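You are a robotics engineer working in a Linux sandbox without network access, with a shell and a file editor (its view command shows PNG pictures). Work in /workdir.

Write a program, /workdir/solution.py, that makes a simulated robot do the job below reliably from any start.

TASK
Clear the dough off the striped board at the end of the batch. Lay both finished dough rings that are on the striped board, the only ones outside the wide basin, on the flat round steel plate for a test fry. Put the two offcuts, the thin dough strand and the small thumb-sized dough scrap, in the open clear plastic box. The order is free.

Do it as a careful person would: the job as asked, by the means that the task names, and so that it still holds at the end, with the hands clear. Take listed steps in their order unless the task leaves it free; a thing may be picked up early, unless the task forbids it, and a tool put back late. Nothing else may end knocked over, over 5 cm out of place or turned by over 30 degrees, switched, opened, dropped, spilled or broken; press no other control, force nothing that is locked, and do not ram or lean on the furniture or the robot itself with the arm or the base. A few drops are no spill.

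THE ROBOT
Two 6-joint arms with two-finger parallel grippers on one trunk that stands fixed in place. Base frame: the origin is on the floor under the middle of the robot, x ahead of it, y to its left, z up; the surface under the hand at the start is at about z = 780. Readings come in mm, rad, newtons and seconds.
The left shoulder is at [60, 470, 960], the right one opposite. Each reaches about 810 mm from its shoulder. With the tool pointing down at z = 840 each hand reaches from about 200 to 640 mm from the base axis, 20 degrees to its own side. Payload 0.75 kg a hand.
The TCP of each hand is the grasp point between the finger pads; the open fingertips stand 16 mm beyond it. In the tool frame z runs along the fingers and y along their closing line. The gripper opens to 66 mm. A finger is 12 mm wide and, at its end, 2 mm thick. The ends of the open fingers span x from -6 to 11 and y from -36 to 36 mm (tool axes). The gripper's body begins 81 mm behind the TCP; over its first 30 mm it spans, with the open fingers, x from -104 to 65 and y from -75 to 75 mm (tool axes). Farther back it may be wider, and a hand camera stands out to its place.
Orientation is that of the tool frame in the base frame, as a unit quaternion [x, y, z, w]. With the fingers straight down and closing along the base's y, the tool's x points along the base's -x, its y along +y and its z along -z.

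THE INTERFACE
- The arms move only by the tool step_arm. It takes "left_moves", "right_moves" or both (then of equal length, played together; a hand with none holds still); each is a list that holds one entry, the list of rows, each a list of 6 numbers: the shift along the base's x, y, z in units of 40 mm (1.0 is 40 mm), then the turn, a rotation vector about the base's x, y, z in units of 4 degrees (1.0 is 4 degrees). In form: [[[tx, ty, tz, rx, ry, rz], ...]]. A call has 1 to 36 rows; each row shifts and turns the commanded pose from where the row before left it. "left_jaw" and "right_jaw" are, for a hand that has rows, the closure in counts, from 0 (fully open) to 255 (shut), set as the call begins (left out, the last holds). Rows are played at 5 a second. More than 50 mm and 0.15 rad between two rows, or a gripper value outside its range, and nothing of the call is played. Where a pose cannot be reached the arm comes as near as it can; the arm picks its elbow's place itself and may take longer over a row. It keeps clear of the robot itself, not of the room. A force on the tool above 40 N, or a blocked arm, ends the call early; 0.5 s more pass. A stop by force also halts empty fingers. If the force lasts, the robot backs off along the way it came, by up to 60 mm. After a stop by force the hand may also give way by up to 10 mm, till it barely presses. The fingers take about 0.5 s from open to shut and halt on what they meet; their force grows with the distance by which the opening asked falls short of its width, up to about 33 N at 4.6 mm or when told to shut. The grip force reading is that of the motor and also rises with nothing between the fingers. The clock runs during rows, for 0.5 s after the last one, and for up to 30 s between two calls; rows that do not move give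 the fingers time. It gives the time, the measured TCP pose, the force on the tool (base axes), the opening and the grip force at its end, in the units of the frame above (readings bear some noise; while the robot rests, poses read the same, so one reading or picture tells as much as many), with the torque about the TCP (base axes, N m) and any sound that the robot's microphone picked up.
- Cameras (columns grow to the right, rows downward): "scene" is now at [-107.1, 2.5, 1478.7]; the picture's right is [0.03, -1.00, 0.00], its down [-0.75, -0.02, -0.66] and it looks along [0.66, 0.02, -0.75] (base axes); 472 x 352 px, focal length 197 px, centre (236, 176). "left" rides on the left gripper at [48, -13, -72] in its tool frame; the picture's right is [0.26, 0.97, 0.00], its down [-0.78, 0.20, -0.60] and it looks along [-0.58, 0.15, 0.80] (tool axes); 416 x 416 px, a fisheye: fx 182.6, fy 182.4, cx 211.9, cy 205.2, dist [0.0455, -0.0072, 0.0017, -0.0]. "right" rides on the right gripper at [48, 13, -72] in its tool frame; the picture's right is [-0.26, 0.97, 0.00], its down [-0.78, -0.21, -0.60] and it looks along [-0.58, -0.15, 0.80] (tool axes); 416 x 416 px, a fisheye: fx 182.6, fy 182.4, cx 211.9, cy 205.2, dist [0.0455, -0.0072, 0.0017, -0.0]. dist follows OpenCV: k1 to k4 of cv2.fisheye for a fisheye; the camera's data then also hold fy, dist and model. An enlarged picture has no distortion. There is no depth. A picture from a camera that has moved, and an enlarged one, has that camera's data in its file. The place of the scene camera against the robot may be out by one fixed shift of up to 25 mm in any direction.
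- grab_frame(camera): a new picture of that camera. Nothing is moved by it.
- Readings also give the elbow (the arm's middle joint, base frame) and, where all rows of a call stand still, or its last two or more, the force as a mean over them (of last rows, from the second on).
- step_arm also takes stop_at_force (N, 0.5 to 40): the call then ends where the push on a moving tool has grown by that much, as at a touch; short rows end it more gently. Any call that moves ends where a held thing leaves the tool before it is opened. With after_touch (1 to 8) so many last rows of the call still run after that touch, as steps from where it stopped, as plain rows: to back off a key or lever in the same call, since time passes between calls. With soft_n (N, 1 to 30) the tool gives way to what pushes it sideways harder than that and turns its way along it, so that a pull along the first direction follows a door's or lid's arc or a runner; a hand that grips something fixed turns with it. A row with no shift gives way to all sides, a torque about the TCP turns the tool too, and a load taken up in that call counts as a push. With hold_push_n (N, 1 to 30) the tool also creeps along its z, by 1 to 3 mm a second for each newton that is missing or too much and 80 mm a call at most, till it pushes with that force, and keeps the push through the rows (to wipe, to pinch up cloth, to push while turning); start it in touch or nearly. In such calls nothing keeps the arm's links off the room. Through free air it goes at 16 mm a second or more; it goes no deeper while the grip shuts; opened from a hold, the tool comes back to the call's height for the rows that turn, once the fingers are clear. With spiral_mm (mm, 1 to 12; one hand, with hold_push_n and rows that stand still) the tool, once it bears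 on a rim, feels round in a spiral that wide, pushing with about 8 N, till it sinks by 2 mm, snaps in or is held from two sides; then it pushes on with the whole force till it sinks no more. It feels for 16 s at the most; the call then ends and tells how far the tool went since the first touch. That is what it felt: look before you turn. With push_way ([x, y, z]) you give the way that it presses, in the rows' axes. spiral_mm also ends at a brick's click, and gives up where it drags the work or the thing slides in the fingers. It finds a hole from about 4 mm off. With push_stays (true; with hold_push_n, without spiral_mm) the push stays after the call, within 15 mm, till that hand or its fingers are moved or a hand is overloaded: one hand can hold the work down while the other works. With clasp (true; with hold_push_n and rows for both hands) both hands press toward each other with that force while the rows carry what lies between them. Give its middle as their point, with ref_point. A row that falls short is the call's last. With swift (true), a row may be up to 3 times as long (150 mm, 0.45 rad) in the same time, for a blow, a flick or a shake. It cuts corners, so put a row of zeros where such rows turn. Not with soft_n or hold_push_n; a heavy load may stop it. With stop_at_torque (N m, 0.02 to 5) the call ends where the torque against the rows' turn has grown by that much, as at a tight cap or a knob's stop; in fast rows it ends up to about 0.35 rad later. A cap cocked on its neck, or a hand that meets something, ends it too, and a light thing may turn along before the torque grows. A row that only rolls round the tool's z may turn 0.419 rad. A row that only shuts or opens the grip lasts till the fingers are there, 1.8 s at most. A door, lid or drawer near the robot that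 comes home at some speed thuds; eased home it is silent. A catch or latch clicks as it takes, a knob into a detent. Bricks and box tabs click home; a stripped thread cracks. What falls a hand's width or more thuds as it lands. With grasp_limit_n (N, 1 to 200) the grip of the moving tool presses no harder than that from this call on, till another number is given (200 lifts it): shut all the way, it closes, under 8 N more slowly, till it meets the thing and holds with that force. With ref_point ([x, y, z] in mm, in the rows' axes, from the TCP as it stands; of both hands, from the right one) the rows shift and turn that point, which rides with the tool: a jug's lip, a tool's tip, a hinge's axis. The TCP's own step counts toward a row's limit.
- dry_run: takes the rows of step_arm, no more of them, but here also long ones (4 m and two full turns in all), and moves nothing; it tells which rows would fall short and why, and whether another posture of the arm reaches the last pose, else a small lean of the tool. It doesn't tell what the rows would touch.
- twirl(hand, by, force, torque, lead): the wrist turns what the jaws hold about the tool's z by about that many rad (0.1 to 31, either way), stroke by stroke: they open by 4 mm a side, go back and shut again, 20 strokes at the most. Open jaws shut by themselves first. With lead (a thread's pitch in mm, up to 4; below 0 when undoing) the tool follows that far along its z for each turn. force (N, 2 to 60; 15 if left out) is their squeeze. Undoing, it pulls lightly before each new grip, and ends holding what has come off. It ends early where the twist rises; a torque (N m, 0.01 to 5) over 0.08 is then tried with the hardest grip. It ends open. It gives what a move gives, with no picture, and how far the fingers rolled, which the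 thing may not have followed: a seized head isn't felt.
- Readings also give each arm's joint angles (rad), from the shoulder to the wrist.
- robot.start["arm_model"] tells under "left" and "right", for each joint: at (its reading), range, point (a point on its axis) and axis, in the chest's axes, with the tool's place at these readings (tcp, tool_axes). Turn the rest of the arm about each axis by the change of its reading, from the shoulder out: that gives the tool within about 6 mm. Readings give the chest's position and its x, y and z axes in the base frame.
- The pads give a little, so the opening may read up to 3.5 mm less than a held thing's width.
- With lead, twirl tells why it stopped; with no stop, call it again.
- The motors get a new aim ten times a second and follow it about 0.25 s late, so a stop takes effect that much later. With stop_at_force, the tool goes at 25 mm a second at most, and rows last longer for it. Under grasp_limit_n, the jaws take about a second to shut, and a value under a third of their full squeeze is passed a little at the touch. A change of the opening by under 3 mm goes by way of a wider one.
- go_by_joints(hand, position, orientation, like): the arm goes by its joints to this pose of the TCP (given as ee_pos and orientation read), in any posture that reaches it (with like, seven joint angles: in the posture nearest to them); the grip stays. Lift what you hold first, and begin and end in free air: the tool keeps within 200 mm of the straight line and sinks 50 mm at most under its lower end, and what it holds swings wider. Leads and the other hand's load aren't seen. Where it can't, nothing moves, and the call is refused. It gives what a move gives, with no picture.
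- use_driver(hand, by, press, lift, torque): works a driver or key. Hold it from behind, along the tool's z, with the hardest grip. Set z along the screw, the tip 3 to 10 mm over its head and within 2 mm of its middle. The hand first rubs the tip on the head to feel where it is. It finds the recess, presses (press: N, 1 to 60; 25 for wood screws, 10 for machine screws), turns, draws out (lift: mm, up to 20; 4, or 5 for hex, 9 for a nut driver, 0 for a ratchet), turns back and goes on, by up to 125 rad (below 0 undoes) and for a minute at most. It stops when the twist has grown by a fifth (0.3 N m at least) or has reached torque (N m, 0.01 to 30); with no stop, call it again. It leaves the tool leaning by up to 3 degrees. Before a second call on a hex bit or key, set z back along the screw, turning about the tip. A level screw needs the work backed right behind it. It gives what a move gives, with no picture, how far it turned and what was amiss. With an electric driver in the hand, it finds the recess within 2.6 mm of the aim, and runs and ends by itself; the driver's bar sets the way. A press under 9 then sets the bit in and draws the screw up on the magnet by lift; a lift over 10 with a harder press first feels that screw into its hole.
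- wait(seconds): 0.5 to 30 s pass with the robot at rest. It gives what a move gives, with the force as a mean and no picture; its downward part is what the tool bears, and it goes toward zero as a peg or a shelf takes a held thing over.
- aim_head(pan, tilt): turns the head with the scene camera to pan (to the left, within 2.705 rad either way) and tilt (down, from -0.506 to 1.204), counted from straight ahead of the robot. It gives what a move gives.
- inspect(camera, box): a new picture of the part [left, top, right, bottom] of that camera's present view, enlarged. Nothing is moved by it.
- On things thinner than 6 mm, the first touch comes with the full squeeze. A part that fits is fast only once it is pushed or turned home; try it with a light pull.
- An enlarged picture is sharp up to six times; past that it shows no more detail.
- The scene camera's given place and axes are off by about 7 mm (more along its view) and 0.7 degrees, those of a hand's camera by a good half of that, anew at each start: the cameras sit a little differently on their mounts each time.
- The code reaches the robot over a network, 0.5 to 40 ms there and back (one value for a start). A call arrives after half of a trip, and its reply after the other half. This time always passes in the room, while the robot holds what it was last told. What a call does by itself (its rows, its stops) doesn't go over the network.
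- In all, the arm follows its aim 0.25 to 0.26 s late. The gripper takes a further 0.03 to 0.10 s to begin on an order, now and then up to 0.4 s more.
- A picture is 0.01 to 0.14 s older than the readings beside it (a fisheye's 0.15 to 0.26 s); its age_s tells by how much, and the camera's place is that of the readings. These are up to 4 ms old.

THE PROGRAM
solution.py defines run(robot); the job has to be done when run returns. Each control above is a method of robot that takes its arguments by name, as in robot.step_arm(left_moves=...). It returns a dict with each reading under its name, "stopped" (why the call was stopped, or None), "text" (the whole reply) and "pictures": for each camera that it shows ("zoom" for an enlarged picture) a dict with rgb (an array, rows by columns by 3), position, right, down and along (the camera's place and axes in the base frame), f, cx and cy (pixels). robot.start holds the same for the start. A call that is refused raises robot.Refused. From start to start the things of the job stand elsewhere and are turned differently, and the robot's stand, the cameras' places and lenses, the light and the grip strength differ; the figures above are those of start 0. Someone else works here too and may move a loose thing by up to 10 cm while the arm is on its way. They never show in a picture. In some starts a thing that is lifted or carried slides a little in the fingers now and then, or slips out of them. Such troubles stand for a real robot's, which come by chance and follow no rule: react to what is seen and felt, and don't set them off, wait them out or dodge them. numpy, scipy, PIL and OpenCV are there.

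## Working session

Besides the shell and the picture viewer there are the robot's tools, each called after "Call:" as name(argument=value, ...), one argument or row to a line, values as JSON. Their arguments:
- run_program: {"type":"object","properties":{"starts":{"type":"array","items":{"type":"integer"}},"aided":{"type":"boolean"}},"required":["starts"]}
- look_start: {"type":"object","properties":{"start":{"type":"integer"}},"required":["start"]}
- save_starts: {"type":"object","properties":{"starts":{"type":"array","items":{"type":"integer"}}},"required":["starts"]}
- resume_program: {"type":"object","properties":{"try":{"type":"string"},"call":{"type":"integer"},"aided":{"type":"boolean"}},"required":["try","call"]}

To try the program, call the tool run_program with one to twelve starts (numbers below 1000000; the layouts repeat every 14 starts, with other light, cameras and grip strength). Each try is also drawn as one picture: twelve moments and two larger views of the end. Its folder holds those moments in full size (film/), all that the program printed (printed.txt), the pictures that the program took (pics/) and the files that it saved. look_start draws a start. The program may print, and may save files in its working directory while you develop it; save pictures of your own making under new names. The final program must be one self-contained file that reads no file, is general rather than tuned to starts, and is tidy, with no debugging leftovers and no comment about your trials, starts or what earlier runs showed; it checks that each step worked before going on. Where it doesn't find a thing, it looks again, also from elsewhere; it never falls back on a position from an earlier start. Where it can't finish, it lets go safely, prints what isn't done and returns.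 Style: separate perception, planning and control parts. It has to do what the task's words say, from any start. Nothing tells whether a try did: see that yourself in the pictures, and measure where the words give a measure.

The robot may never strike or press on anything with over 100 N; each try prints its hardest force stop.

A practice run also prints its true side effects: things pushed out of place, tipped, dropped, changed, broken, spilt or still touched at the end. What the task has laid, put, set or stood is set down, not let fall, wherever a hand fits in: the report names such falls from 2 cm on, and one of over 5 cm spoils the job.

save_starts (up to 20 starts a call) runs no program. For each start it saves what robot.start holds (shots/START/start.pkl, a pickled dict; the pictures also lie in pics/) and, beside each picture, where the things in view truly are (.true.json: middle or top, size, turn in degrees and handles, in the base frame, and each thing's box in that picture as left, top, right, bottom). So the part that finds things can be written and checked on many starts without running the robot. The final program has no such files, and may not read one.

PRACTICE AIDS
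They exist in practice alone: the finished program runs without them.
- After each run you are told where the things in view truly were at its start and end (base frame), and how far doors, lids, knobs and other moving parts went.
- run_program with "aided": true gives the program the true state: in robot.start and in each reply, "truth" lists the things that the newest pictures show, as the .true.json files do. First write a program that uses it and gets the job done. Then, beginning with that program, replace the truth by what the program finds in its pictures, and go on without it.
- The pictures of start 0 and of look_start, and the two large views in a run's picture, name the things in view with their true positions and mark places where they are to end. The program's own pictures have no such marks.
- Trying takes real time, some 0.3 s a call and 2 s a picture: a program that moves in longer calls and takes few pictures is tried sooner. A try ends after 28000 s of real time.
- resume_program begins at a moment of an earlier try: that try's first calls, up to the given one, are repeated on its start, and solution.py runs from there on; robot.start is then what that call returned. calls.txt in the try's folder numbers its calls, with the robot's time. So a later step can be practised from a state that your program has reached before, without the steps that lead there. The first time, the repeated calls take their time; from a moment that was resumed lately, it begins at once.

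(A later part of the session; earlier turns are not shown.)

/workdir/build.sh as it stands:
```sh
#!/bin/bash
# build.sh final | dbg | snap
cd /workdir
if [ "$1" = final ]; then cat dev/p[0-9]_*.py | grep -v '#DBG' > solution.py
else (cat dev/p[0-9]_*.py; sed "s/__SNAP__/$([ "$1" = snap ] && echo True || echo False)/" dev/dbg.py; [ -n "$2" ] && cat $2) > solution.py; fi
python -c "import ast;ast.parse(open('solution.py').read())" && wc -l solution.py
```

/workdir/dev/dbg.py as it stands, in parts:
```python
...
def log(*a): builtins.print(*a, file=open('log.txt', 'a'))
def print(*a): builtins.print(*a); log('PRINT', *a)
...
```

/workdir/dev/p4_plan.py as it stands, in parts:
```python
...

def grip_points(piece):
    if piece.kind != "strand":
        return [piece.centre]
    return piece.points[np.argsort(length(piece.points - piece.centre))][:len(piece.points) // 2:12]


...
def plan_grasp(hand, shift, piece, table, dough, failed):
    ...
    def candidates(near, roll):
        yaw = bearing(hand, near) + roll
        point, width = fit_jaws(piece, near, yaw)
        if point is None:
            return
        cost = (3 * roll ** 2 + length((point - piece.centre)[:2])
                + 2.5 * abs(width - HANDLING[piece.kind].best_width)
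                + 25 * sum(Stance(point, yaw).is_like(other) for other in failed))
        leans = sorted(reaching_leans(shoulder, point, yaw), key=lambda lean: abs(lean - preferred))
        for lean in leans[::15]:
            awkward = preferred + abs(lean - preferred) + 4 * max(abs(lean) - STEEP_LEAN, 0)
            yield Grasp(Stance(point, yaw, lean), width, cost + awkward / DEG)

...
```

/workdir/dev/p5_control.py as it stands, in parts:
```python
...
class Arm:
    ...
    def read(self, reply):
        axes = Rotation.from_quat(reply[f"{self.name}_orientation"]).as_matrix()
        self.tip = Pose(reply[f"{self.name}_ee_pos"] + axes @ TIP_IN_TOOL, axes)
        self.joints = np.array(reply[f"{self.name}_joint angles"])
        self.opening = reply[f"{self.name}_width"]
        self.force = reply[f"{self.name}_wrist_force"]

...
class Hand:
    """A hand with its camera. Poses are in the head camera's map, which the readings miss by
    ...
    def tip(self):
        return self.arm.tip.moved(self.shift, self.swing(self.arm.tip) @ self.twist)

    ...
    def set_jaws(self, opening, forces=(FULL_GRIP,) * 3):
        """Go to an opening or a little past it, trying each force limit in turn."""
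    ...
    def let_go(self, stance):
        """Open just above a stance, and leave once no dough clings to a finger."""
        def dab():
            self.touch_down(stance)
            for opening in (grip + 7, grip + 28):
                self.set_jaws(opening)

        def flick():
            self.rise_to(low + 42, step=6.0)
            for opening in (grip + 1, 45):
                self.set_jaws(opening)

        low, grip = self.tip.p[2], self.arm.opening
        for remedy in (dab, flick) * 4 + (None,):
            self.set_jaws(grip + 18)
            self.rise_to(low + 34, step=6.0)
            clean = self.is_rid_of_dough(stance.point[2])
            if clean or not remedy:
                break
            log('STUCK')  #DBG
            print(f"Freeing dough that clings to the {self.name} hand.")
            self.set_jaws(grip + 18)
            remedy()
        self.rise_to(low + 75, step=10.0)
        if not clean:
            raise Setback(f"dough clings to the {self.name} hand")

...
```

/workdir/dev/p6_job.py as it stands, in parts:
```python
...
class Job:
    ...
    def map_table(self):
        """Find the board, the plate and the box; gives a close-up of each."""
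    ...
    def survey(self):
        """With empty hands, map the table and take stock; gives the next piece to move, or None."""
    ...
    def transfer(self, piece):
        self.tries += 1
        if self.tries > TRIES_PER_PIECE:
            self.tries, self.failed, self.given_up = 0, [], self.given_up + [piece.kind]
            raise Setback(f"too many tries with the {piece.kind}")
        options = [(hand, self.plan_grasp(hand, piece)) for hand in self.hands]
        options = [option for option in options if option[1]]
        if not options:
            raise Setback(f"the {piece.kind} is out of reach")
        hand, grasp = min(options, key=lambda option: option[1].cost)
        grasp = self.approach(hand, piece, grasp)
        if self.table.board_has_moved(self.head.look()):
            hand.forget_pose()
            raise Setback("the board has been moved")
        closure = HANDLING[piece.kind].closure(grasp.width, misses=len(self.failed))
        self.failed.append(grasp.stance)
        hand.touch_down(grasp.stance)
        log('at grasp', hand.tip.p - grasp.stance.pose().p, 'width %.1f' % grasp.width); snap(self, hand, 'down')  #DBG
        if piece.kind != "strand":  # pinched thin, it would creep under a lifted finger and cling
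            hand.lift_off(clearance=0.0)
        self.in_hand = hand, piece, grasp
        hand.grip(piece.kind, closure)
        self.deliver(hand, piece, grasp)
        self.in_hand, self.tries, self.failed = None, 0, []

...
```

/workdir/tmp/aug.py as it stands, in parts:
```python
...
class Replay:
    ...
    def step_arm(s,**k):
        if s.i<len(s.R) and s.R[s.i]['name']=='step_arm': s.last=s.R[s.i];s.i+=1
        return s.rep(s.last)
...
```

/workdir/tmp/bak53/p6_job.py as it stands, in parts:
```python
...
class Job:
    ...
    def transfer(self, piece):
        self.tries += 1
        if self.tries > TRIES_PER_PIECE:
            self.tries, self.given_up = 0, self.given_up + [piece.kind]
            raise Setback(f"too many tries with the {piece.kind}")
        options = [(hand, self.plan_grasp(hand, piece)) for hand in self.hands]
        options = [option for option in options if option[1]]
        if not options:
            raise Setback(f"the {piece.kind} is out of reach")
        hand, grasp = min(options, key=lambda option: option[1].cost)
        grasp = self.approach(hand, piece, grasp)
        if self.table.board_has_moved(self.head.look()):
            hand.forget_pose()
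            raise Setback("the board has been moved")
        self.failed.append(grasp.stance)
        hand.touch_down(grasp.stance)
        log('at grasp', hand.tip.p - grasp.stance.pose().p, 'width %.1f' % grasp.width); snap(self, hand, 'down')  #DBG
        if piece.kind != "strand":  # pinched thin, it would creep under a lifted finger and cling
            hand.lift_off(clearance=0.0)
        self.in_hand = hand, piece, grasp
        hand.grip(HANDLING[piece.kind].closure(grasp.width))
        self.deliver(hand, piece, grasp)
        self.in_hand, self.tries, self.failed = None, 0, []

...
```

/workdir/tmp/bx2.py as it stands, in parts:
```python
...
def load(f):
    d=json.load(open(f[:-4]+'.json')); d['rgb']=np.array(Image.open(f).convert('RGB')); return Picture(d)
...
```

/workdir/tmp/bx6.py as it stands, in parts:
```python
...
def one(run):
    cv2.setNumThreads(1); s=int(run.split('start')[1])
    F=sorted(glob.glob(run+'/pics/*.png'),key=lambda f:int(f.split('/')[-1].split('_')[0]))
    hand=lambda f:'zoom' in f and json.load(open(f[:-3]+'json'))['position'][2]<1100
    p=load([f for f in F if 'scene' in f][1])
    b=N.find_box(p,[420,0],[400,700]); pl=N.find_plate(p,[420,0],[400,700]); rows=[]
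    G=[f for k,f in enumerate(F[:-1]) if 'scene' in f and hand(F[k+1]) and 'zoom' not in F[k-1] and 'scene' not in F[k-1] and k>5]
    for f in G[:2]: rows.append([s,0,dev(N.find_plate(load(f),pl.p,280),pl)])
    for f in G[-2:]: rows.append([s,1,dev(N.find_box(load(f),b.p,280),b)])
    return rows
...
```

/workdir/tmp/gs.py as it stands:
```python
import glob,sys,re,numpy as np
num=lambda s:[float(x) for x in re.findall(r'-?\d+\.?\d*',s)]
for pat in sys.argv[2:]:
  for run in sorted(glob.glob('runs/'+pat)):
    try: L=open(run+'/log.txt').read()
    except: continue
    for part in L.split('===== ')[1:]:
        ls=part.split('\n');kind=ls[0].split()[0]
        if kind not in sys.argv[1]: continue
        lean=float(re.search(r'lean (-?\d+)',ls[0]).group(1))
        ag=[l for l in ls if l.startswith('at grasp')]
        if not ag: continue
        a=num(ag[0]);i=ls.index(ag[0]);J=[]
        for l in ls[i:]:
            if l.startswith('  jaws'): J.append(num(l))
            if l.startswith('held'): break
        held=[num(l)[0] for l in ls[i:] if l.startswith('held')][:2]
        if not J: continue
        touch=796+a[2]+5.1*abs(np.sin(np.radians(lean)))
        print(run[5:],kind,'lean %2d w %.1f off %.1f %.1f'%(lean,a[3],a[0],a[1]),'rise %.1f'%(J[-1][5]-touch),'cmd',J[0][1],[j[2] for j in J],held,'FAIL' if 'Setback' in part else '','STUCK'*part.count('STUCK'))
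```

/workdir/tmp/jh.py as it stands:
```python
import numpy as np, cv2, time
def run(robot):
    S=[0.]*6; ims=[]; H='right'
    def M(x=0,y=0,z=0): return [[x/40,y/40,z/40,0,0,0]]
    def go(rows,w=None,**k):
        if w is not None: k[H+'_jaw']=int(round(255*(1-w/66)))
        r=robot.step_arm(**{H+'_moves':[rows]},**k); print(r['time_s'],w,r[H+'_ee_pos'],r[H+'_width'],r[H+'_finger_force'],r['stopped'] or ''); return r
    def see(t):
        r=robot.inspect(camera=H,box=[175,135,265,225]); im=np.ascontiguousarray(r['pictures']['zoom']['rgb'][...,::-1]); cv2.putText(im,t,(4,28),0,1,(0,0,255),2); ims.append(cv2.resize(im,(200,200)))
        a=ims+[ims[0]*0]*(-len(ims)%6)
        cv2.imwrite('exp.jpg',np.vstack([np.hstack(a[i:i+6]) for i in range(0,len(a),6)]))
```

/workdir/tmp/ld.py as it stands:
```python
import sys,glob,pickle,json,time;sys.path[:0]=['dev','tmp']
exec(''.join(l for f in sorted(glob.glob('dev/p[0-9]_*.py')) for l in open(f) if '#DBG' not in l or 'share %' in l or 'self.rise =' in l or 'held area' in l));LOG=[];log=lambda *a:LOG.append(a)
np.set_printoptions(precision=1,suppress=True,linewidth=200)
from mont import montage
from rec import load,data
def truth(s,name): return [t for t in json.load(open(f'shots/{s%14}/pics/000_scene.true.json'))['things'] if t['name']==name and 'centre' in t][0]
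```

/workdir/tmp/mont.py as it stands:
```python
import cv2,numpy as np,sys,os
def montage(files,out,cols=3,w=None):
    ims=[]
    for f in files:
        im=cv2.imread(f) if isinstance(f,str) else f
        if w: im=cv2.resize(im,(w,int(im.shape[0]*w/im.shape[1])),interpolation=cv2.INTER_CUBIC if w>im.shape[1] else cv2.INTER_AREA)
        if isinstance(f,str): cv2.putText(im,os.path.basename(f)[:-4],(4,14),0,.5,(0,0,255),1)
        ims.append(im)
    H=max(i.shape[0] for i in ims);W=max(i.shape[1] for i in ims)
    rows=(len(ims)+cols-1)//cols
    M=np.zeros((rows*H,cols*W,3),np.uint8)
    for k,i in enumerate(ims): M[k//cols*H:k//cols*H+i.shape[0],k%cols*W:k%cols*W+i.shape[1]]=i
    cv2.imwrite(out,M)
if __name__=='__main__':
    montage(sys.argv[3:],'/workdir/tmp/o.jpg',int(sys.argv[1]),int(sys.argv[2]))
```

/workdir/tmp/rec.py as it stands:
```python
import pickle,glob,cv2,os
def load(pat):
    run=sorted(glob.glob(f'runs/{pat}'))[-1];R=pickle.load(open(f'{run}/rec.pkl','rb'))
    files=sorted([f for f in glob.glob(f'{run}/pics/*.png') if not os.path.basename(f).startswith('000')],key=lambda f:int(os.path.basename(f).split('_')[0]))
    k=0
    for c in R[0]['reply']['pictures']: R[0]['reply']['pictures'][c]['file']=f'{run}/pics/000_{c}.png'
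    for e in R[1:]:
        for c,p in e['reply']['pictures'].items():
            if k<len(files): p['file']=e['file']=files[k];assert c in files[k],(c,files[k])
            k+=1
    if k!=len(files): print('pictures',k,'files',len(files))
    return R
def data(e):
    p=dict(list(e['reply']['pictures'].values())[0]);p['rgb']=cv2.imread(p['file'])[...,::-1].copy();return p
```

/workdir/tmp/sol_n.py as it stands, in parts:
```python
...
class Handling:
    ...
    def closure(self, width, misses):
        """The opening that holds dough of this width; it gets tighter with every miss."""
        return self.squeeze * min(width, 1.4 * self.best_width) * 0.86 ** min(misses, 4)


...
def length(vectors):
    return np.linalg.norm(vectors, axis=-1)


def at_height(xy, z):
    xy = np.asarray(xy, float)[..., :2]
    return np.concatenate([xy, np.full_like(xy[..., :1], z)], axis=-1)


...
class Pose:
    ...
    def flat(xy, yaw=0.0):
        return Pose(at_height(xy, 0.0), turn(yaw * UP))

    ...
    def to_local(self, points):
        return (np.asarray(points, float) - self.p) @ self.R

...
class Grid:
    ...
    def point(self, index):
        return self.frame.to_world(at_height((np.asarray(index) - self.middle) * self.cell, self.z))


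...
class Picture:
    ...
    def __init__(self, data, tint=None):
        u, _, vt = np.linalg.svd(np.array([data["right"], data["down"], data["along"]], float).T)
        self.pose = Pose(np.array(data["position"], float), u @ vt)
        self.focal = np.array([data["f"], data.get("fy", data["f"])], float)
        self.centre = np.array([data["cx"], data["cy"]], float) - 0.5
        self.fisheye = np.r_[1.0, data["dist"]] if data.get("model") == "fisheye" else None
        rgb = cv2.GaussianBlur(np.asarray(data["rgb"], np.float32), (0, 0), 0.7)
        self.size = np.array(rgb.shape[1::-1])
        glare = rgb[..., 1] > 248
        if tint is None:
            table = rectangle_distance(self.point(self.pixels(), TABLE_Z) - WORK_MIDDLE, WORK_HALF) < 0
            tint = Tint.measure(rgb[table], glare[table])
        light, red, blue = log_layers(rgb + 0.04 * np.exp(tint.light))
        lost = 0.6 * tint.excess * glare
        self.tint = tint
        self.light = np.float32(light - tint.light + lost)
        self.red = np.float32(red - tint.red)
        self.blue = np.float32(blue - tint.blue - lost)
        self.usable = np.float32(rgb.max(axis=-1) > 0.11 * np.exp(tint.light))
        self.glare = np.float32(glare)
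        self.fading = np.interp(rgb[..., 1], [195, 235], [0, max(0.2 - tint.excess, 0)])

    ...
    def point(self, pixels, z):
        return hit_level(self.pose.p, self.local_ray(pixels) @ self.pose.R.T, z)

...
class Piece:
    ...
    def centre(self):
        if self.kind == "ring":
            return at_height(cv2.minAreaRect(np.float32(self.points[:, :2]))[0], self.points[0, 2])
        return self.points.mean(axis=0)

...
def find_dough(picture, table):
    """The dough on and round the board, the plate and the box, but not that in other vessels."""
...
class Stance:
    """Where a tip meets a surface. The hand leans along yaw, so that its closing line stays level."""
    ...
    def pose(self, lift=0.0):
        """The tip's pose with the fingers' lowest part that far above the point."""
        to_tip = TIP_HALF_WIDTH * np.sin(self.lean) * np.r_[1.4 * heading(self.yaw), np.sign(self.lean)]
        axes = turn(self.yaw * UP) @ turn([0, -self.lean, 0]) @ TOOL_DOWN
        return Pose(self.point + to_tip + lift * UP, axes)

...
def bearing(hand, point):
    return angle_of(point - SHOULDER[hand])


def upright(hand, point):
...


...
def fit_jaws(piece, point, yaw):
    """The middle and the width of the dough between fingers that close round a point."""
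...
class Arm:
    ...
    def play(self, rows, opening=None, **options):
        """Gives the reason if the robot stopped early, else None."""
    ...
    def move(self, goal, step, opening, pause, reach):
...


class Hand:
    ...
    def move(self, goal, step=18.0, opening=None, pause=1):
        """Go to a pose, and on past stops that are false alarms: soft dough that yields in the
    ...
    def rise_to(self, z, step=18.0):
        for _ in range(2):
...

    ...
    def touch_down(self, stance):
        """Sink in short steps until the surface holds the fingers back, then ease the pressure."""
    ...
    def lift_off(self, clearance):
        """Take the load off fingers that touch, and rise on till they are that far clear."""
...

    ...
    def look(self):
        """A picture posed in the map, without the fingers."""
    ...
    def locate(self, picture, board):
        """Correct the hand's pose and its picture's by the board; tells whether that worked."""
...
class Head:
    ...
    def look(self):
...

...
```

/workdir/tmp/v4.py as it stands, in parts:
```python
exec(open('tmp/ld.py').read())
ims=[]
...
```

View /workdir/tmp/o.jpg

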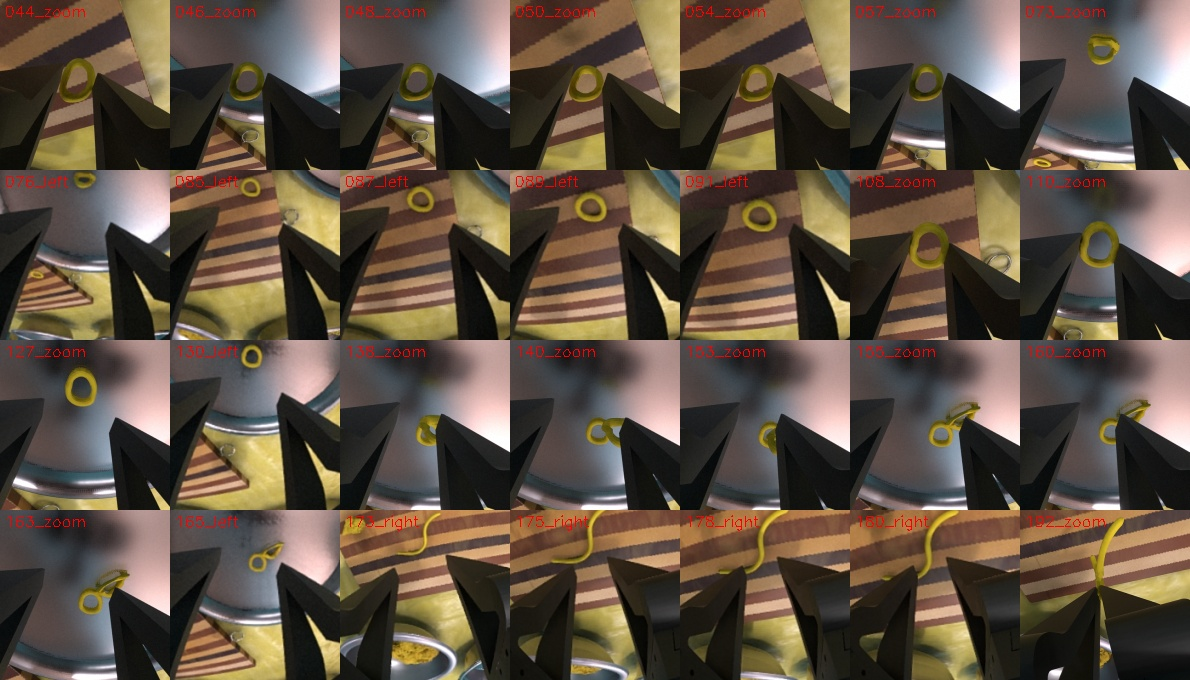

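```bash
cd /workdir && python - <<'E'
def sub(f,a,b):
    s=open(f).read(); assert s.count(a)==1,(f,a,s.count(a)); open(f,'w').write(s.replace(a,b))
P3,P4,P5,P6='dev/p3_dough.py','dev/p4_plan.py','dev/p5_control.py','dev/p6_job.py'
sub(P4,'''def grip_points(piece):
''','''def skew(piece, yaw):
    """How aslant the fingers would meet an oblong ring, which would then slide round between them."""
    x, y, _ = Pose.flat(piece.centre, yaw).to_local(piece.points).T
    return max(abs(np.corrcoef(x, y)[0, 1]) - 0.2, 0) if piece.kind == "ring" else 0


def grip_points(piece):
''')
sub(P4,'''                + 2.5 * abs(width - HANDLING[piece.kind].best_width)
''','''                + 2.5 * abs(width - HANDLING[piece.kind].best_width) + 300 * skew(piece, yaw)
''')
sub(P5,'low, grip = self.tip.p[2], self.arm.opening','low, grip = min(self.tip.p[2], stance.point[2] + 6), self.arm.opening')
sub(P6,'self.tries, self.failed, self.given_up = 0, [], self.given_up + [piece.kind]','self.tries, self.given_up = 0, self.given_up + [piece.kind]')
sub(P6,'''        closure = HANDLING[piece.kind].closure(grasp.width, misses=len(self.failed))
''','''        misses = sum(length(stance.point - grasp.stance.point) < 35 for stance in self.failed)
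''')
sub(P6,'hand.grip(piece.kind, closure)','hand.grip(piece.kind, HANDLING[piece.kind].closure(grasp.width, misses))')
sub(P6,'self.in_hand, self.tries, self.failed = None, 0, []','self.in_hand, self.tries, self.failed = None, 0, self.failed[:-1]')
E
cat > tmp/fake2.py <<'E'

real_grip=Hand.grip
DONE=[]
def grip(self,kind,opening):
    if kind=='ring' and all(length(p-self.tip.p)>35 for p in DONE):
        DONE.append(self.tip.p); log('FAKE collapse')
        self.set_jaws(opening-5.5); self.set_jaws(opening)
    else: real_grip(self,kind,opening)
Hand.grip=grip
real_transfer=Job.transfer
def transfer(self,piece):
    if piece.kind!='ring': self.given_up+=['strand','scrap']; return
    real_transfer(self,piece)
Job.transfer=transfer
E
./build.sh dbg tmp/fake2.py
```

```text
1620 solution.py
```

Call:
run_program(
  starts=[1008,2001,3004,2013,2018],
  aided=true,
)

```text
start 1008: the program ran to its end; ended at 429 s after 360 calls; force stops 0; side effects: none; picture: runs/074_start1008/film.png
truly, at the start (base frame, mm): steel plate top [400.0, 120.0, 784.0], turned -90.0 degrees; dough strand middle [541.0, -190.0, 798.0]; food box middle [318.0, -309.0, 810.0], turned 50.0 degrees; dough scrap middle [498.0, -271.0, 804.0]; steel plate middle [400.0, 120.0, 792.0], turned -90.0 degrees; striped board middle [540.0, -157.0, 788.0], turned -90.0 degrees; pail lid middle [601.0, 369.0, 1048.0], turned -90.0 degrees; white pail middle [601.0, 369.0, 916.0], turned -90.0 degrees
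truly, at the end (base frame, mm): dough ring middle [486.0, -1.0, 788.0]; steel plate top [400.0, 120.0, 784.0], turned -90.0 degrees; dough strand middle [539.0, -189.0, 798.0]; food box middle [318.0, -309.0, 810.0], turned 50.0 degrees; dough scrap middle [497.0, -271.0, 804.0]; pail handle middle [536.0, 452.0, 982.0], turned to -0.0 degrees (shut 0.0, open 200.0); pail lid middle [601.0, 369.0, 1048.0], turned -90.0 degrees; bottle cap middle [340.0, 650.0, 1028.0], turned -90.0 degrees; white pail middle [601.0, 369.0, 916.0], turned -90.0 degrees; steel plate middle [400.0, 120.0, 792.0], turned -90.0 degrees; green water bottle middle [340.0, 650.0, 907.0], turned -90.0 degrees
truly, parts that move: pail handle turns from 0 (shut) to 200 (open) degrees: -0 at the start, -0 to -0 on the way, -0 at the end; hanging ring turns from -1 (shut) to 100 (open) degrees: -0.4 at the start, -0.4 to -0.4 on the way, -0.4 at the end
Setback: the ring is not in the fingers
Setback: the ring is not in the fingers
Laying down a ring that stands on its edge.
Laying down a ring that stands on its edge.
Setback: the fingers met something above the surface
Setback: the fingers met something above the surface
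Setback: the fingers met something above the surface
Setback: the fingers met something above the surface
Setback: the fingers met something above the surface
Setback: the fingers met something above the surface
Setback: the fingers met something above the surface
Setback: the fingers met something above the surface
Setback: too many tries with the ring
Not done: a dough ring is not seen at the plate.
Not done: a dough strand is not seen at the box.
Not done: a dough scrap is not seen at the box.

start 2001: the program ran to its end; ended at 250 s after 221 calls; force stops 0; side effects: none; picture: runs/074_start2001/film.png
truly, at the start (base frame, mm): steel plate top [400.0, 170.0, 784.0], turned -90.0 degrees; dough strand middle [541.0, -140.0, 798.0]; food box middle [319.0, -135.0, 810.0], turned -143.0 degrees; dough scrap middle [498.0, -221.0, 804.0]; steel plate middle [400.0, 170.0, 792.0], turned -90.0 degrees; striped board middle [540.0, -107.0, 788.0], turned -90.0 degrees; pail lid middle [600.0, 420.0, 1048.0], turned -90.0 degrees; pail handle middle [536.0, 502.0, 982.0], turned to -0.0 degrees (shut 0.0, open 200.0); white pail middle [600.0, 420.0, 916.0], turned -90.0 degrees
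truly, at the end (base frame, mm): dough ring middle [361.0, 155.0, 786.0]; steel plate top [399.0, 171.0, 784.0], turned -90.0 degrees; dough ring middle [404.0, 197.0, 786.0]; food box middle [319.0, -135.0, 810.0], turned -143.0 degrees; dough scrap middle [497.0, -221.0, 804.0]; pail lid middle [600.0, 420.0, 1048.0], turned -90.0 degrees; steel plate middle [399.0, 171.0, 792.0], turned -90.0 degrees; bottle cap middle [340.0, 700.0, 1028.0], turned -90.0 degrees; lid middle [400.0, -570.0, 798.0], turned -90.0 degrees; white pail middle [600.0, 420.0, 916.0], turned -90.0 degrees; green water bottle middle [340.0, 700.0, 907.0], turned -90.0 degrees
truly, parts that move: pail handle turns from 0 (shut) to 200 (open) degrees: -0 at the start, -0 to -0 on the way, -0 at the end; hanging ring turns from -1 (shut) to 100 (open) degrees: -0.4 at the start, -0.4 to -0.4 on the way, -0.4 at the end
Setback: the ring is not in the fingers
Laying down a ring that stands on its edge.
Laying down a ring that stands on its edge.
Setback: the ring is not in the fingers
Laying down a ring that stands on its edge.
Laying down a ring that stands on its edge.
Not done: a dough strand is not seen at the box.
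Not done: a dough scrap is not seen at the box.

start 3004: the program ran to its end; ended at 189 s after 176 calls; force stops 0; side effects: none; picture: runs/074_start3004/film.png
truly, at the start (base frame, mm): dough ring middle [510.0, 60.0, 798.0]; steel plate top [350.0, 220.0, 784.0], turned -90.0 degrees; dough ring middle [430.0, 60.0, 798.0]; dough strand middle [491.0, -90.0, 798.0]; food box middle [264.0, -142.0, 810.0], turned -86.0 degrees; dough scrap middle [448.0, -171.0, 804.0]; steel plate middle [350.0, 220.0, 792.0], turned -90.0 degrees; pail lid middle [550.0, 470.0, 1048.0], turned -90.0 degrees; white pail middle [550.0, 470.0, 916.0], turned -90.0 degrees; striped board middle [490.0, -57.0, 788.0], turned -90.0 degrees; pail handle middle [486.0, 552.0, 982.0], turned to -0.0 degrees (shut 0.0, open 200.0); small steel dish middle [724.0, 350.0, 869.0], turned -90.0 degrees; small steel tin lid middle [723.0, 355.0, 846.0], turned -90.0 degrees
truly, at the end (base frame, mm): dough ring middle [323.0, 225.0, 786.0]; steel plate top [350.0, 220.0, 784.0], turned -90.0 degrees; dough ring middle [374.0, 217.0, 786.0]; dough strand middle [490.0, -90.0, 798.0]; food box middle [264.0, -142.0, 810.0], turned -86.0 degrees; dough scrap middle [447.0, -171.0, 804.0]; pail lid middle [550.0, 470.0, 1048.0], turned -90.0 degrees; pail handle middle [486.0, 552.0, 982.0], turned to -0.0 degrees (shut 0.0, open 200.0); steel plate middle [350.0, 220.0, 792.0], turned -90.0 degrees; lid middle [350.0, -520.0, 798.0], turned -90.0 degrees; white pail middle [550.0, 470.0, 916.0], turned -90.0 degrees; hanging ring middle [486.0, 105.0, 785.0], turned to -0.4 degrees (shut -1.0, open 100.0)
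truly, parts that move: pail handle turns from 0 (shut) to 200 (open) degrees: -0 at the start, -0 to -0 on the way, -0 at the end; hanging ring turns from -1 (shut) to 100 (open) degrees: -0.4 at the start, -0.4 to -0.4 on the way, -0.4 at the end
Setback: the ring is not in the fingers
Setback: the ring is not in the fingers
Not done: a dough strand is not seen at the box.
Not done: a dough scrap is not seen at the box.

start 2013: the program ran to its end; ended at 271 s after 245 calls; force stops 0; side effects: none; picture: runs/074_start2013/film.png
truly, at the start (base frame, mm): steel plate top [400.0, 170.0, 784.0], turned -90.0 degrees; dough ring middle [480.0, 10.0, 798.0]; dough strand middle [541.0, -140.0, 798.0]; food box middle [319.0, -33.0, 810.0], turned -174.0 degrees; dough scrap middle [498.0, -221.0, 804.0]; pail lid middle [600.0, 420.0, 1048.0], turned -90.0 degrees; pail handle middle [536.0, 502.0, 982.0], turned to -0.0 degrees (shut 0.0, open 200.0); striped board middle [540.0, -107.0, 788.0], turned -90.0 degrees; steel plate middle [400.0, 170.0, 792.0], turned -90.0 degrees; white pail middle [600.0, 420.0, 916.0], turned -90.0 degrees; bottle cap middle [340.0, 700.0, 1028.0], turned -90.0 degrees; small steel dish middle [774.0, 300.0, 869.0], turned -90.0 degrees
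truly, at the end (base frame, mm): dough ring middle [383.0, 168.0, 786.0]; steel plate top [400.0, 170.0, 784.0], turned -90.0 degrees; dough ring middle [422.0, 211.0, 786.0]; food box middle [319.0, -33.0, 810.0], turned -174.0 degrees; dough scrap middle [497.0, -221.0, 804.0]; pail handle middle [536.0, 502.0, 982.0], turned to -0.0 degrees (shut 0.0, open 200.0); pail lid middle [600.0, 420.0, 1048.0], turned -90.0 degrees; steel plate middle [400.0, 170.0, 792.0], turned -90.0 degrees; bottle cap middle [340.0, 700.0, 1028.0], turned -90.0 degrees; white pail middle [600.0, 420.0, 916.0], turned -90.0 degrees; lid middle [400.0, -570.0, 798.0], turned -90.0 degrees; green water bottle middle [340.0, 700.0, 907.0], turned -90.0 degrees
truly, parts that move: pail handle turns from 0 (shut) to 200 (open) degrees: -0 at the start, -0 to -0 on the way, -0 at the end; hanging ring turns from -1 (shut) to 100 (open) degrees: -0.4 at the start, -0.4 to -0.4 on the way, -0.4 at the end
Setback: the ring is not in the fingers
Setback: the ring is not in the fingers
Laying down a ring that stands on its edge.
Laying down a ring that stands on its edge.
Setback: the ring is not in the fingers
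Not done: a dough strand is not seen at the box.
Not done: a dough scrap is not seen at the box.

start 2018: the program ran to its end; ended at 300 s after 260 calls; force stops 0; side effects: none; picture: runs/074_start2018/film.png
truly, at the start (base frame, mm): steel plate top [400.0, 120.0, 784.0], turned -90.0 degrees; dough strand middle [541.0, -190.0, 798.0]; food box middle [327.0, -130.0, 810.0], turned -96.0 degrees; dough scrap middle [498.0, -271.0, 804.0]; steel plate middle [400.0, 120.0, 792.0], turned -90.0 degrees; striped board middle [540.0, -157.0, 788.0], turned -90.0 degrees; pail lid middle [600.0, 370.0, 1048.0], turned -90.0 degrees; pail handle middle [536.0, 452.0, 982.0], turned to -0.0 degrees (shut 0.0, open 200.0)
truly, at the end (base frame, mm): steel plate top [398.0, 117.0, 784.0], turned -90.0 degrees; dough strand middle [540.0, -188.0, 798.0]; food box middle [327.0, -130.0, 810.0], turned -96.0 degrees; dough scrap middle [497.0, -270.0, 804.0]; pail handle middle [536.0, 452.0, 982.0], turned to -0.0 degrees (shut 0.0, open 200.0); pail lid middle [600.0, 370.0, 1048.0], turned -90.0 degrees; bottle cap middle [340.0, 650.0, 1028.0], turned -90.0 degrees; white pail middle [600.0, 370.0, 916.0], turned -90.0 degrees; steel plate middle [398.0, 117.0, 792.0], turned -90.0 degrees; green water bottle middle [340.0, 650.0, 907.0], turned -90.0 degrees
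truly, parts that move: pail handle turns from 0 (shut) to 200 (open) degrees: -0 at the start, -0 to -0 on the way, -0 at the end; hanging ring turns from -1 (shut) to 100 (open) degrees: -0.4 at the start, -0.4 to -0.4 on the way, -0.4 at the end
Setback: the ring is not in the fingers
Laying down a ring that stands on its edge.
Laying down a ring that stands on its edge.
Setback: the ring is not in the fingers
Setback: the ring is not in the fingers
Laying down a ring that stands on its edge.
Laying down a ring that stands on its edge.
Not done: a dough strand is not seen at the box.
Not done: a dough scrap is not seen at the box.
```

```bash
cd /workdir && python tmp/gs.py ring '074*' | cut -c1-110 | sed 's/074_start//'; cat > tmp/v5.py <<'E'
exec(open('tmp/ld.py').read())
rows=[]
for run in sorted(glob.glob('runs/'+sys.argv[1])):
    ims=[]
    F=sorted(glob.glob(run+'/pics/*.png'),key=lambda f:int(f.split('/')[-1].split('_')[0]))
    hand=lambda f:'zoom' in f and json.load(open(f[:-3]+'json'))['position'][2]<1100
    G=[k for k,f in enumerate(F[:-1]) if k>5 and 'scene' in f and hand(F[k+1]) and 'zoom' not in F[k-1] and 'scene' not in F[k-1]]
    for g in [F[k+1] for k in G][:7]+[F[-2]]:
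        im=cv2.imread(g); h,w=im.shape[:2]; im=im[:,(w-h)//2:(w+h)//2]
        im=cv2.resize(im,(160,160),interpolation=cv2.INTER_AREA);cv2.putText(im,run[-4:]+' '+g.split('/')[-1][:3],(4,16),0,.5,(0,0,255),1);ims.append(im)
    rows.append(ims)
n=max(map(len,rows)); cv2.imwrite('tmp/o.jpg',np.vstack([np.hstack(r+[r[0]*0]*(n-len(r))) for r in rows]))
E
python tmp/v5.py '074*'
```

```text
1008 ring lean 26 w 23.1 off -0.2 -1.9 rise -0.0 cmd 13.7 [14.4, 19.0] [0.0] FAIL 
1008 ring lean 26 w 16.9 off 0.4 -0.2 rise 0.2 cmd 19.6 [19.9, 16.3, 12.2] [13.0, 0.0] FAIL 
1008 ring lean 22 w 22.8 off 0.1 -1.2 rise -0.1 cmd 13.4 [13.4, 18.5] [57.75, 55.0]  
2001 ring lean 30 w 22.4 off 0.4 -1.6 rise 0.5 cmd 13.1 [13.3, 18.2] [0.0] FAIL 
2001 ring lean 33 w 15.8 off 1.0 -0.3 rise 0.3 cmd 18.9 [19.5, 15.0, 11.3] [113.0, 97.5]  
2001 ring lean 19 w 24.7 off -0.2 -0.5 rise -0.3 cmd 15.0 [15.0, 20.0] [0.0] FAIL 
2001 ring lean 23 w 20.1 off 1.9 -1.8 rise 0.1 cmd 22.0 [22.3, 18.3, 14.4] [144.0, 128.75]  
2013 ring lean 31 w 22.0 off 0.5 1.1 rise 0.1 cmd 12.8 [12.6, 18.6] [0.0] FAIL 
2013 ring lean 37 w 24.4 off -0.9 0.7 rise 0.2 cmd 25.0 [25.1, 21.1, 17.3] [0.25] FAIL 
2013 ring lean 33 w 15.6 off -0.4 -2.5 rise 0.1 cmd 17.2 [17.3, 13.1, 9.8] [125.75, 56.25]  
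2013 ring lean 21 w 23.8 off 1.8 -0.7 rise -0.1 cmd 14.3 [13.9, 19.8] [0.0] FAIL 
2013 ring lean 30 w 28.6 off -1.2 -1.2 rise -0.1 cmd 28.0 [27.8, 23.8, 20.2] [115.25, 97.25]  
2018 ring lean 25 w 22.4 off 0.0 -0.0 rise -0.1 cmd 13.1 [13.1, 18.2] [0.0] FAIL 
2018 ring lean 28 w 16.1 off -0.0 -3.2 rise 0.0 cmd 19.1 [19.4, 15.1, 11.2] [83.5, 78.5]  
2018 ring lean 23 w 23.3 off 0.9 0.5 rise 0.2 cmd 13.8 [13.9, 19.1] [0.0] FAIL 
2018 ring lean 23 w 26.2 off 2.0 0.0 rise -0.2 cmd 26.3 [26.6, 22.7, 18.0] [0.0] FAIL 
2018 ring lean 23 w 28.6 off -0.0 -0.4 rise 0.2 cmd 25.1 [24.7, 20.9, 18.0] [144.25, 123.25]  
3004 ring lean 14 w 22.2 off -1.4 1.3 rise 0.1 cmd 12.9 [13.0, 18.1] [0.0] FAIL 
3004 ring lean 12 w 27.7 off 0.3 -0.2 rise 0.6 cmd 27.4 [27.0, 22.7, 19.3] [139.75, 128.5]  
3004 ring lean  1 w 22.8 off -1.9 1.5 rise -0.2 cmd 13.4 [13.4, 18.3] [46.0, 0.0] FAIL 
3004 ring lean  0 w 26.5 off -0.5 -0.2 rise 0.2 cmd 26.5 [26.6, 22.5, 18.6] [184.5, 160.5]  
```

View /workdir/tmp/o.jpg

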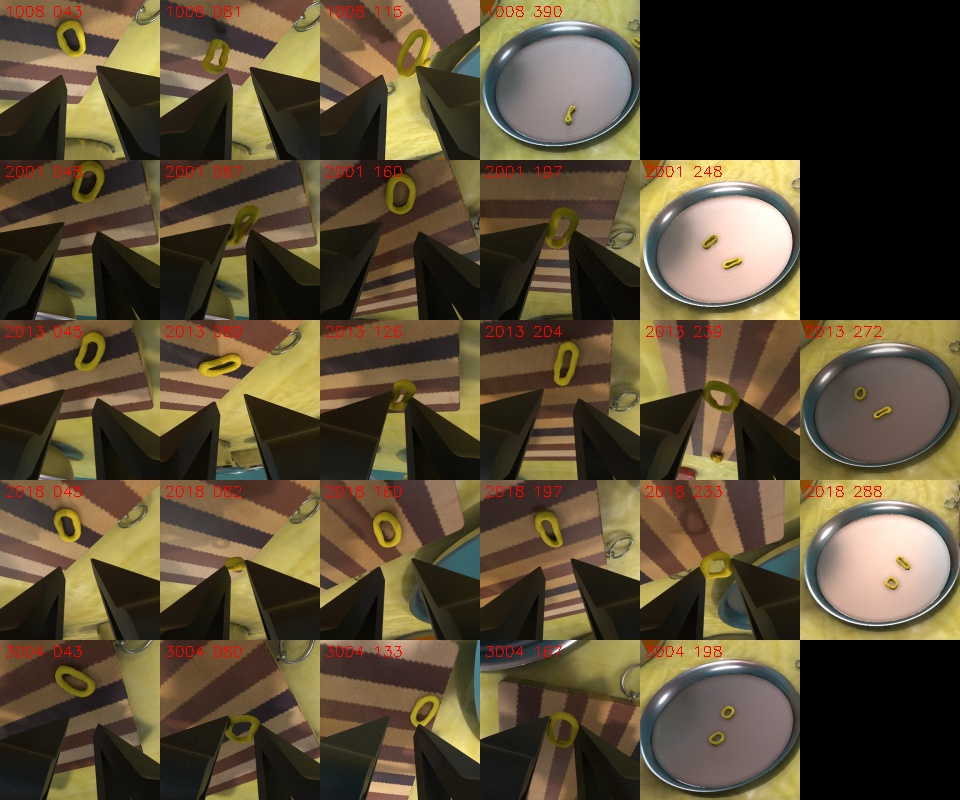

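```bash
cd /workdir && cat > tmp/jh2.py <<'E'
    rng=np.random.default_rng(1)
    def q(w,n,**k):
        time.sleep(rng.uniform(0,.1))
        return robot.step_arm(right_moves=[[S]*n],right_jaw=int(round(255*(1-w/66))),**k)
    def batch(t,w,d,n,**k):
        W=[];T=[];F=[]
        for _ in range(10):
            a=q(w+d,n,**k); r=q(w,n,**k); W.append(r['right_width']); T.append(round(r['time_s']-a['time_s'],1)); F.append(r['right_finger_force'])
        print(t,min(W),max(W),max(T),max(F),end='; '); see(t)
E
(cat tmp/jh.py tmp/jh2.py; cat <<'E'
    for _ in range(4): batch('plain1',19,4,1)
    for _ in range(4): batch('big',19,16,1)
    for _ in range(4): batch('prog',19,3.8,4,grasp_limit_n=200)
E
) > solution.py
```

```text
(no output)
```

Call:
resume_program(
  try="068_start1008",
  call=34,
)

```text
start 1008: the program ran to its end; ended at 330 s after 252 calls; force stops 0; side effects: none; picture: runs/075_start1008/film.png
truly, at the start (base frame, mm): steel plate top [400.0, 120.0, 784.0], turned -90.0 degrees; dough strand middle [541.0, -190.0, 798.0]; food box middle [318.0, -309.0, 810.0], turned 50.0 degrees; dough scrap middle [498.0, -271.0, 804.0]; steel plate middle [400.0, 120.0, 792.0], turned -90.0 degrees; striped board middle [540.0, -157.0, 788.0], turned -90.0 degrees; pail lid middle [601.0, 369.0, 1048.0], turned -90.0 degrees; white pail middle [601.0, 369.0, 916.0], turned -90.0 degrees
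truly, at the end (base frame, mm): dough ring middle [562.0, -43.0, 798.0]; steel plate top [400.0, 120.0, 784.0], turned -90.0 degrees; dough ring middle [480.0, -38.0, 798.0]; dough strand middle [541.0, -188.0, 798.0]; food box middle [318.0, -309.0, 810.0], turned 50.0 degrees; dough scrap middle [498.0, -269.0, 804.0]; hanging ring middle [536.0, 7.0, 785.0], turned to -0.4 degrees (shut -1.0, open 100.0); striped board middle [540.0, -155.0, 788.0], turned -90.0 degrees; steel plate middle [400.0, 120.0, 792.0], turned -90.0 degrees; dough lump middle [780.0, -262.0, 812.0]; pail handle middle [536.0, 452.0, 982.0], turned to -0.0 degrees (shut 0.0, open 200.0); pail lid middle [601.0, 369.0, 1048.0], turned -90.0 degrees; steel mixing bowl middle [785.0, -302.0, 821.0], turned -90.0 degrees; bottle cap middle [340.0, 650.0, 1028.0], turned -90.0 degrees; small steel tin middle [773.0, 254.0, 815.0], turned -90.0 degrees; small steel dish middle [774.0, 250.0, 869.0], turned -90.0 degrees
truly, parts that move: hanging ring turns from -1 (shut) to 100 (open) degrees: -0.4 at the start, -0.4 to -0.4 on the way, -0.4 at the end; pail handle turns from 0 (shut) to 200 (open) degrees: -0 at the start, -0 to -0 on the way, -0 at the end
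plain1 16.6 18.7 1.3 0.2; plain1 18.7 18.7 1.3 0.2; plain1 18.7 19.0 1.3 0.1; plain1 18.7 19.0 1.3 0.2; big 19.0 19.0 1.0 0.1; big 19.0 19.0 1.0 0.1; big 19.0 19.0 1.0 0.1; big 19.0 19.0 1.2 0.2; prog 19.0 19.2 1.8 0.1; prog 19.0 19.2 1.6 0.2; prog 19.0 19.0 1.7 0.1; prog 19.0 19.2 1.6 0.1;
```

View /workdir/runs/075_start1008/exp.jpg

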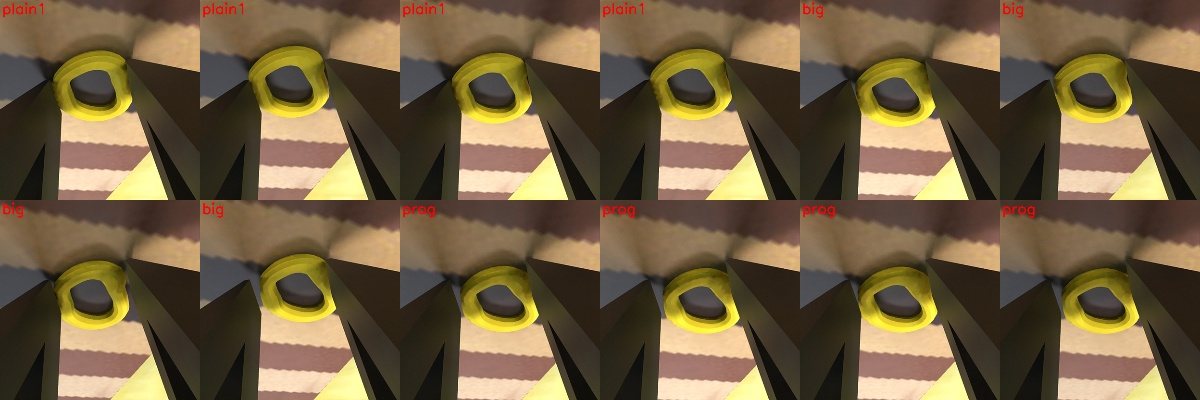

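```bash
cd /workdir && cat > tmp/cyc2.py <<'E'

def plain(hand, w):
    hand.arm.play([STILL], w); return hand.arm.opening
VAR = {'B': (-1.6, 1.8, 5.2), 'D': (-0.8, 5.2), 'S': (-4, 0.8, 2.0, 3.2, 4.4)}
def trial(robot):
    job = Job(robot); job.survey(); hand = job.hands[0]; board = job.table.board
    piece = min([p for p in find_dough(job.map_table()[0], job.table) if p.kind == 'ring'], key=lambda p: p.centre[0])
    hand.move(upright('left', piece.centre).at(TRAVEL_Z - 25), opening=44); hand.locate(hand.look(), board)
    def see():
        pic = hand.look(); hand.locate(pic, board)
        return replace(min(find_dough(pic, job.table), key=lambda p: length(p.centre - piece.centre)), kind='ring')
    for k in range(30):
        v = 'BDS'[k % 3]
        yaw = bearing('left', piece.centre) + (-40 if k % 2 == 0 else 50) * DEG
        st = Stance(at_height(piece.centre, BOARD_Z), yaw, 2 * DEG)
        hand.move(st.pose(22), step=12.0, opening=44); piece = see()
        point, width = fit_jaws(piece, piece.centre, yaw); st = replace(st, point=point)
        if width < 18 or skew(piece, yaw) > 0.15: log('RES end', k, width); break
        hand.touch_down(st); hand.lift_off(0.0)
        J = [plain(hand, width - d) - (width - d) for d in VAR[v]]; c = width - VAR[v][-1]
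        hand.arm.play([STILL] * 2); hand.set_jaws(44); hand.move(st.pose(22), step=8.0); piece = see()
        log('RES', v, k, '%.1f %.1f %.1f' % (width, min(J), fit_jaws(piece, piece.centre, yaw)[1] - c))
    hand.rise_to(TRAVEL_Z)
real_run = trial
E
./build.sh dbg tmp/cyc2.py; cat > tmp/res2.py <<'E'
import glob,sys
for run in sorted(glob.glob('runs/'+sys.argv[1]+'*')):
    out={}
    for l in open(run+'/log.txt'):
        t=l.split()
        if t[:1]==['RES']: out.setdefault(t[1],[]).append(t[-1]+('(%s)'%t[-2] if t[1]!='end' and float(t[-2])<-1 else ''))
    for k,v in out.items(): print(run[14:],k,*v)
E
```

```text
1630 solution.py
```

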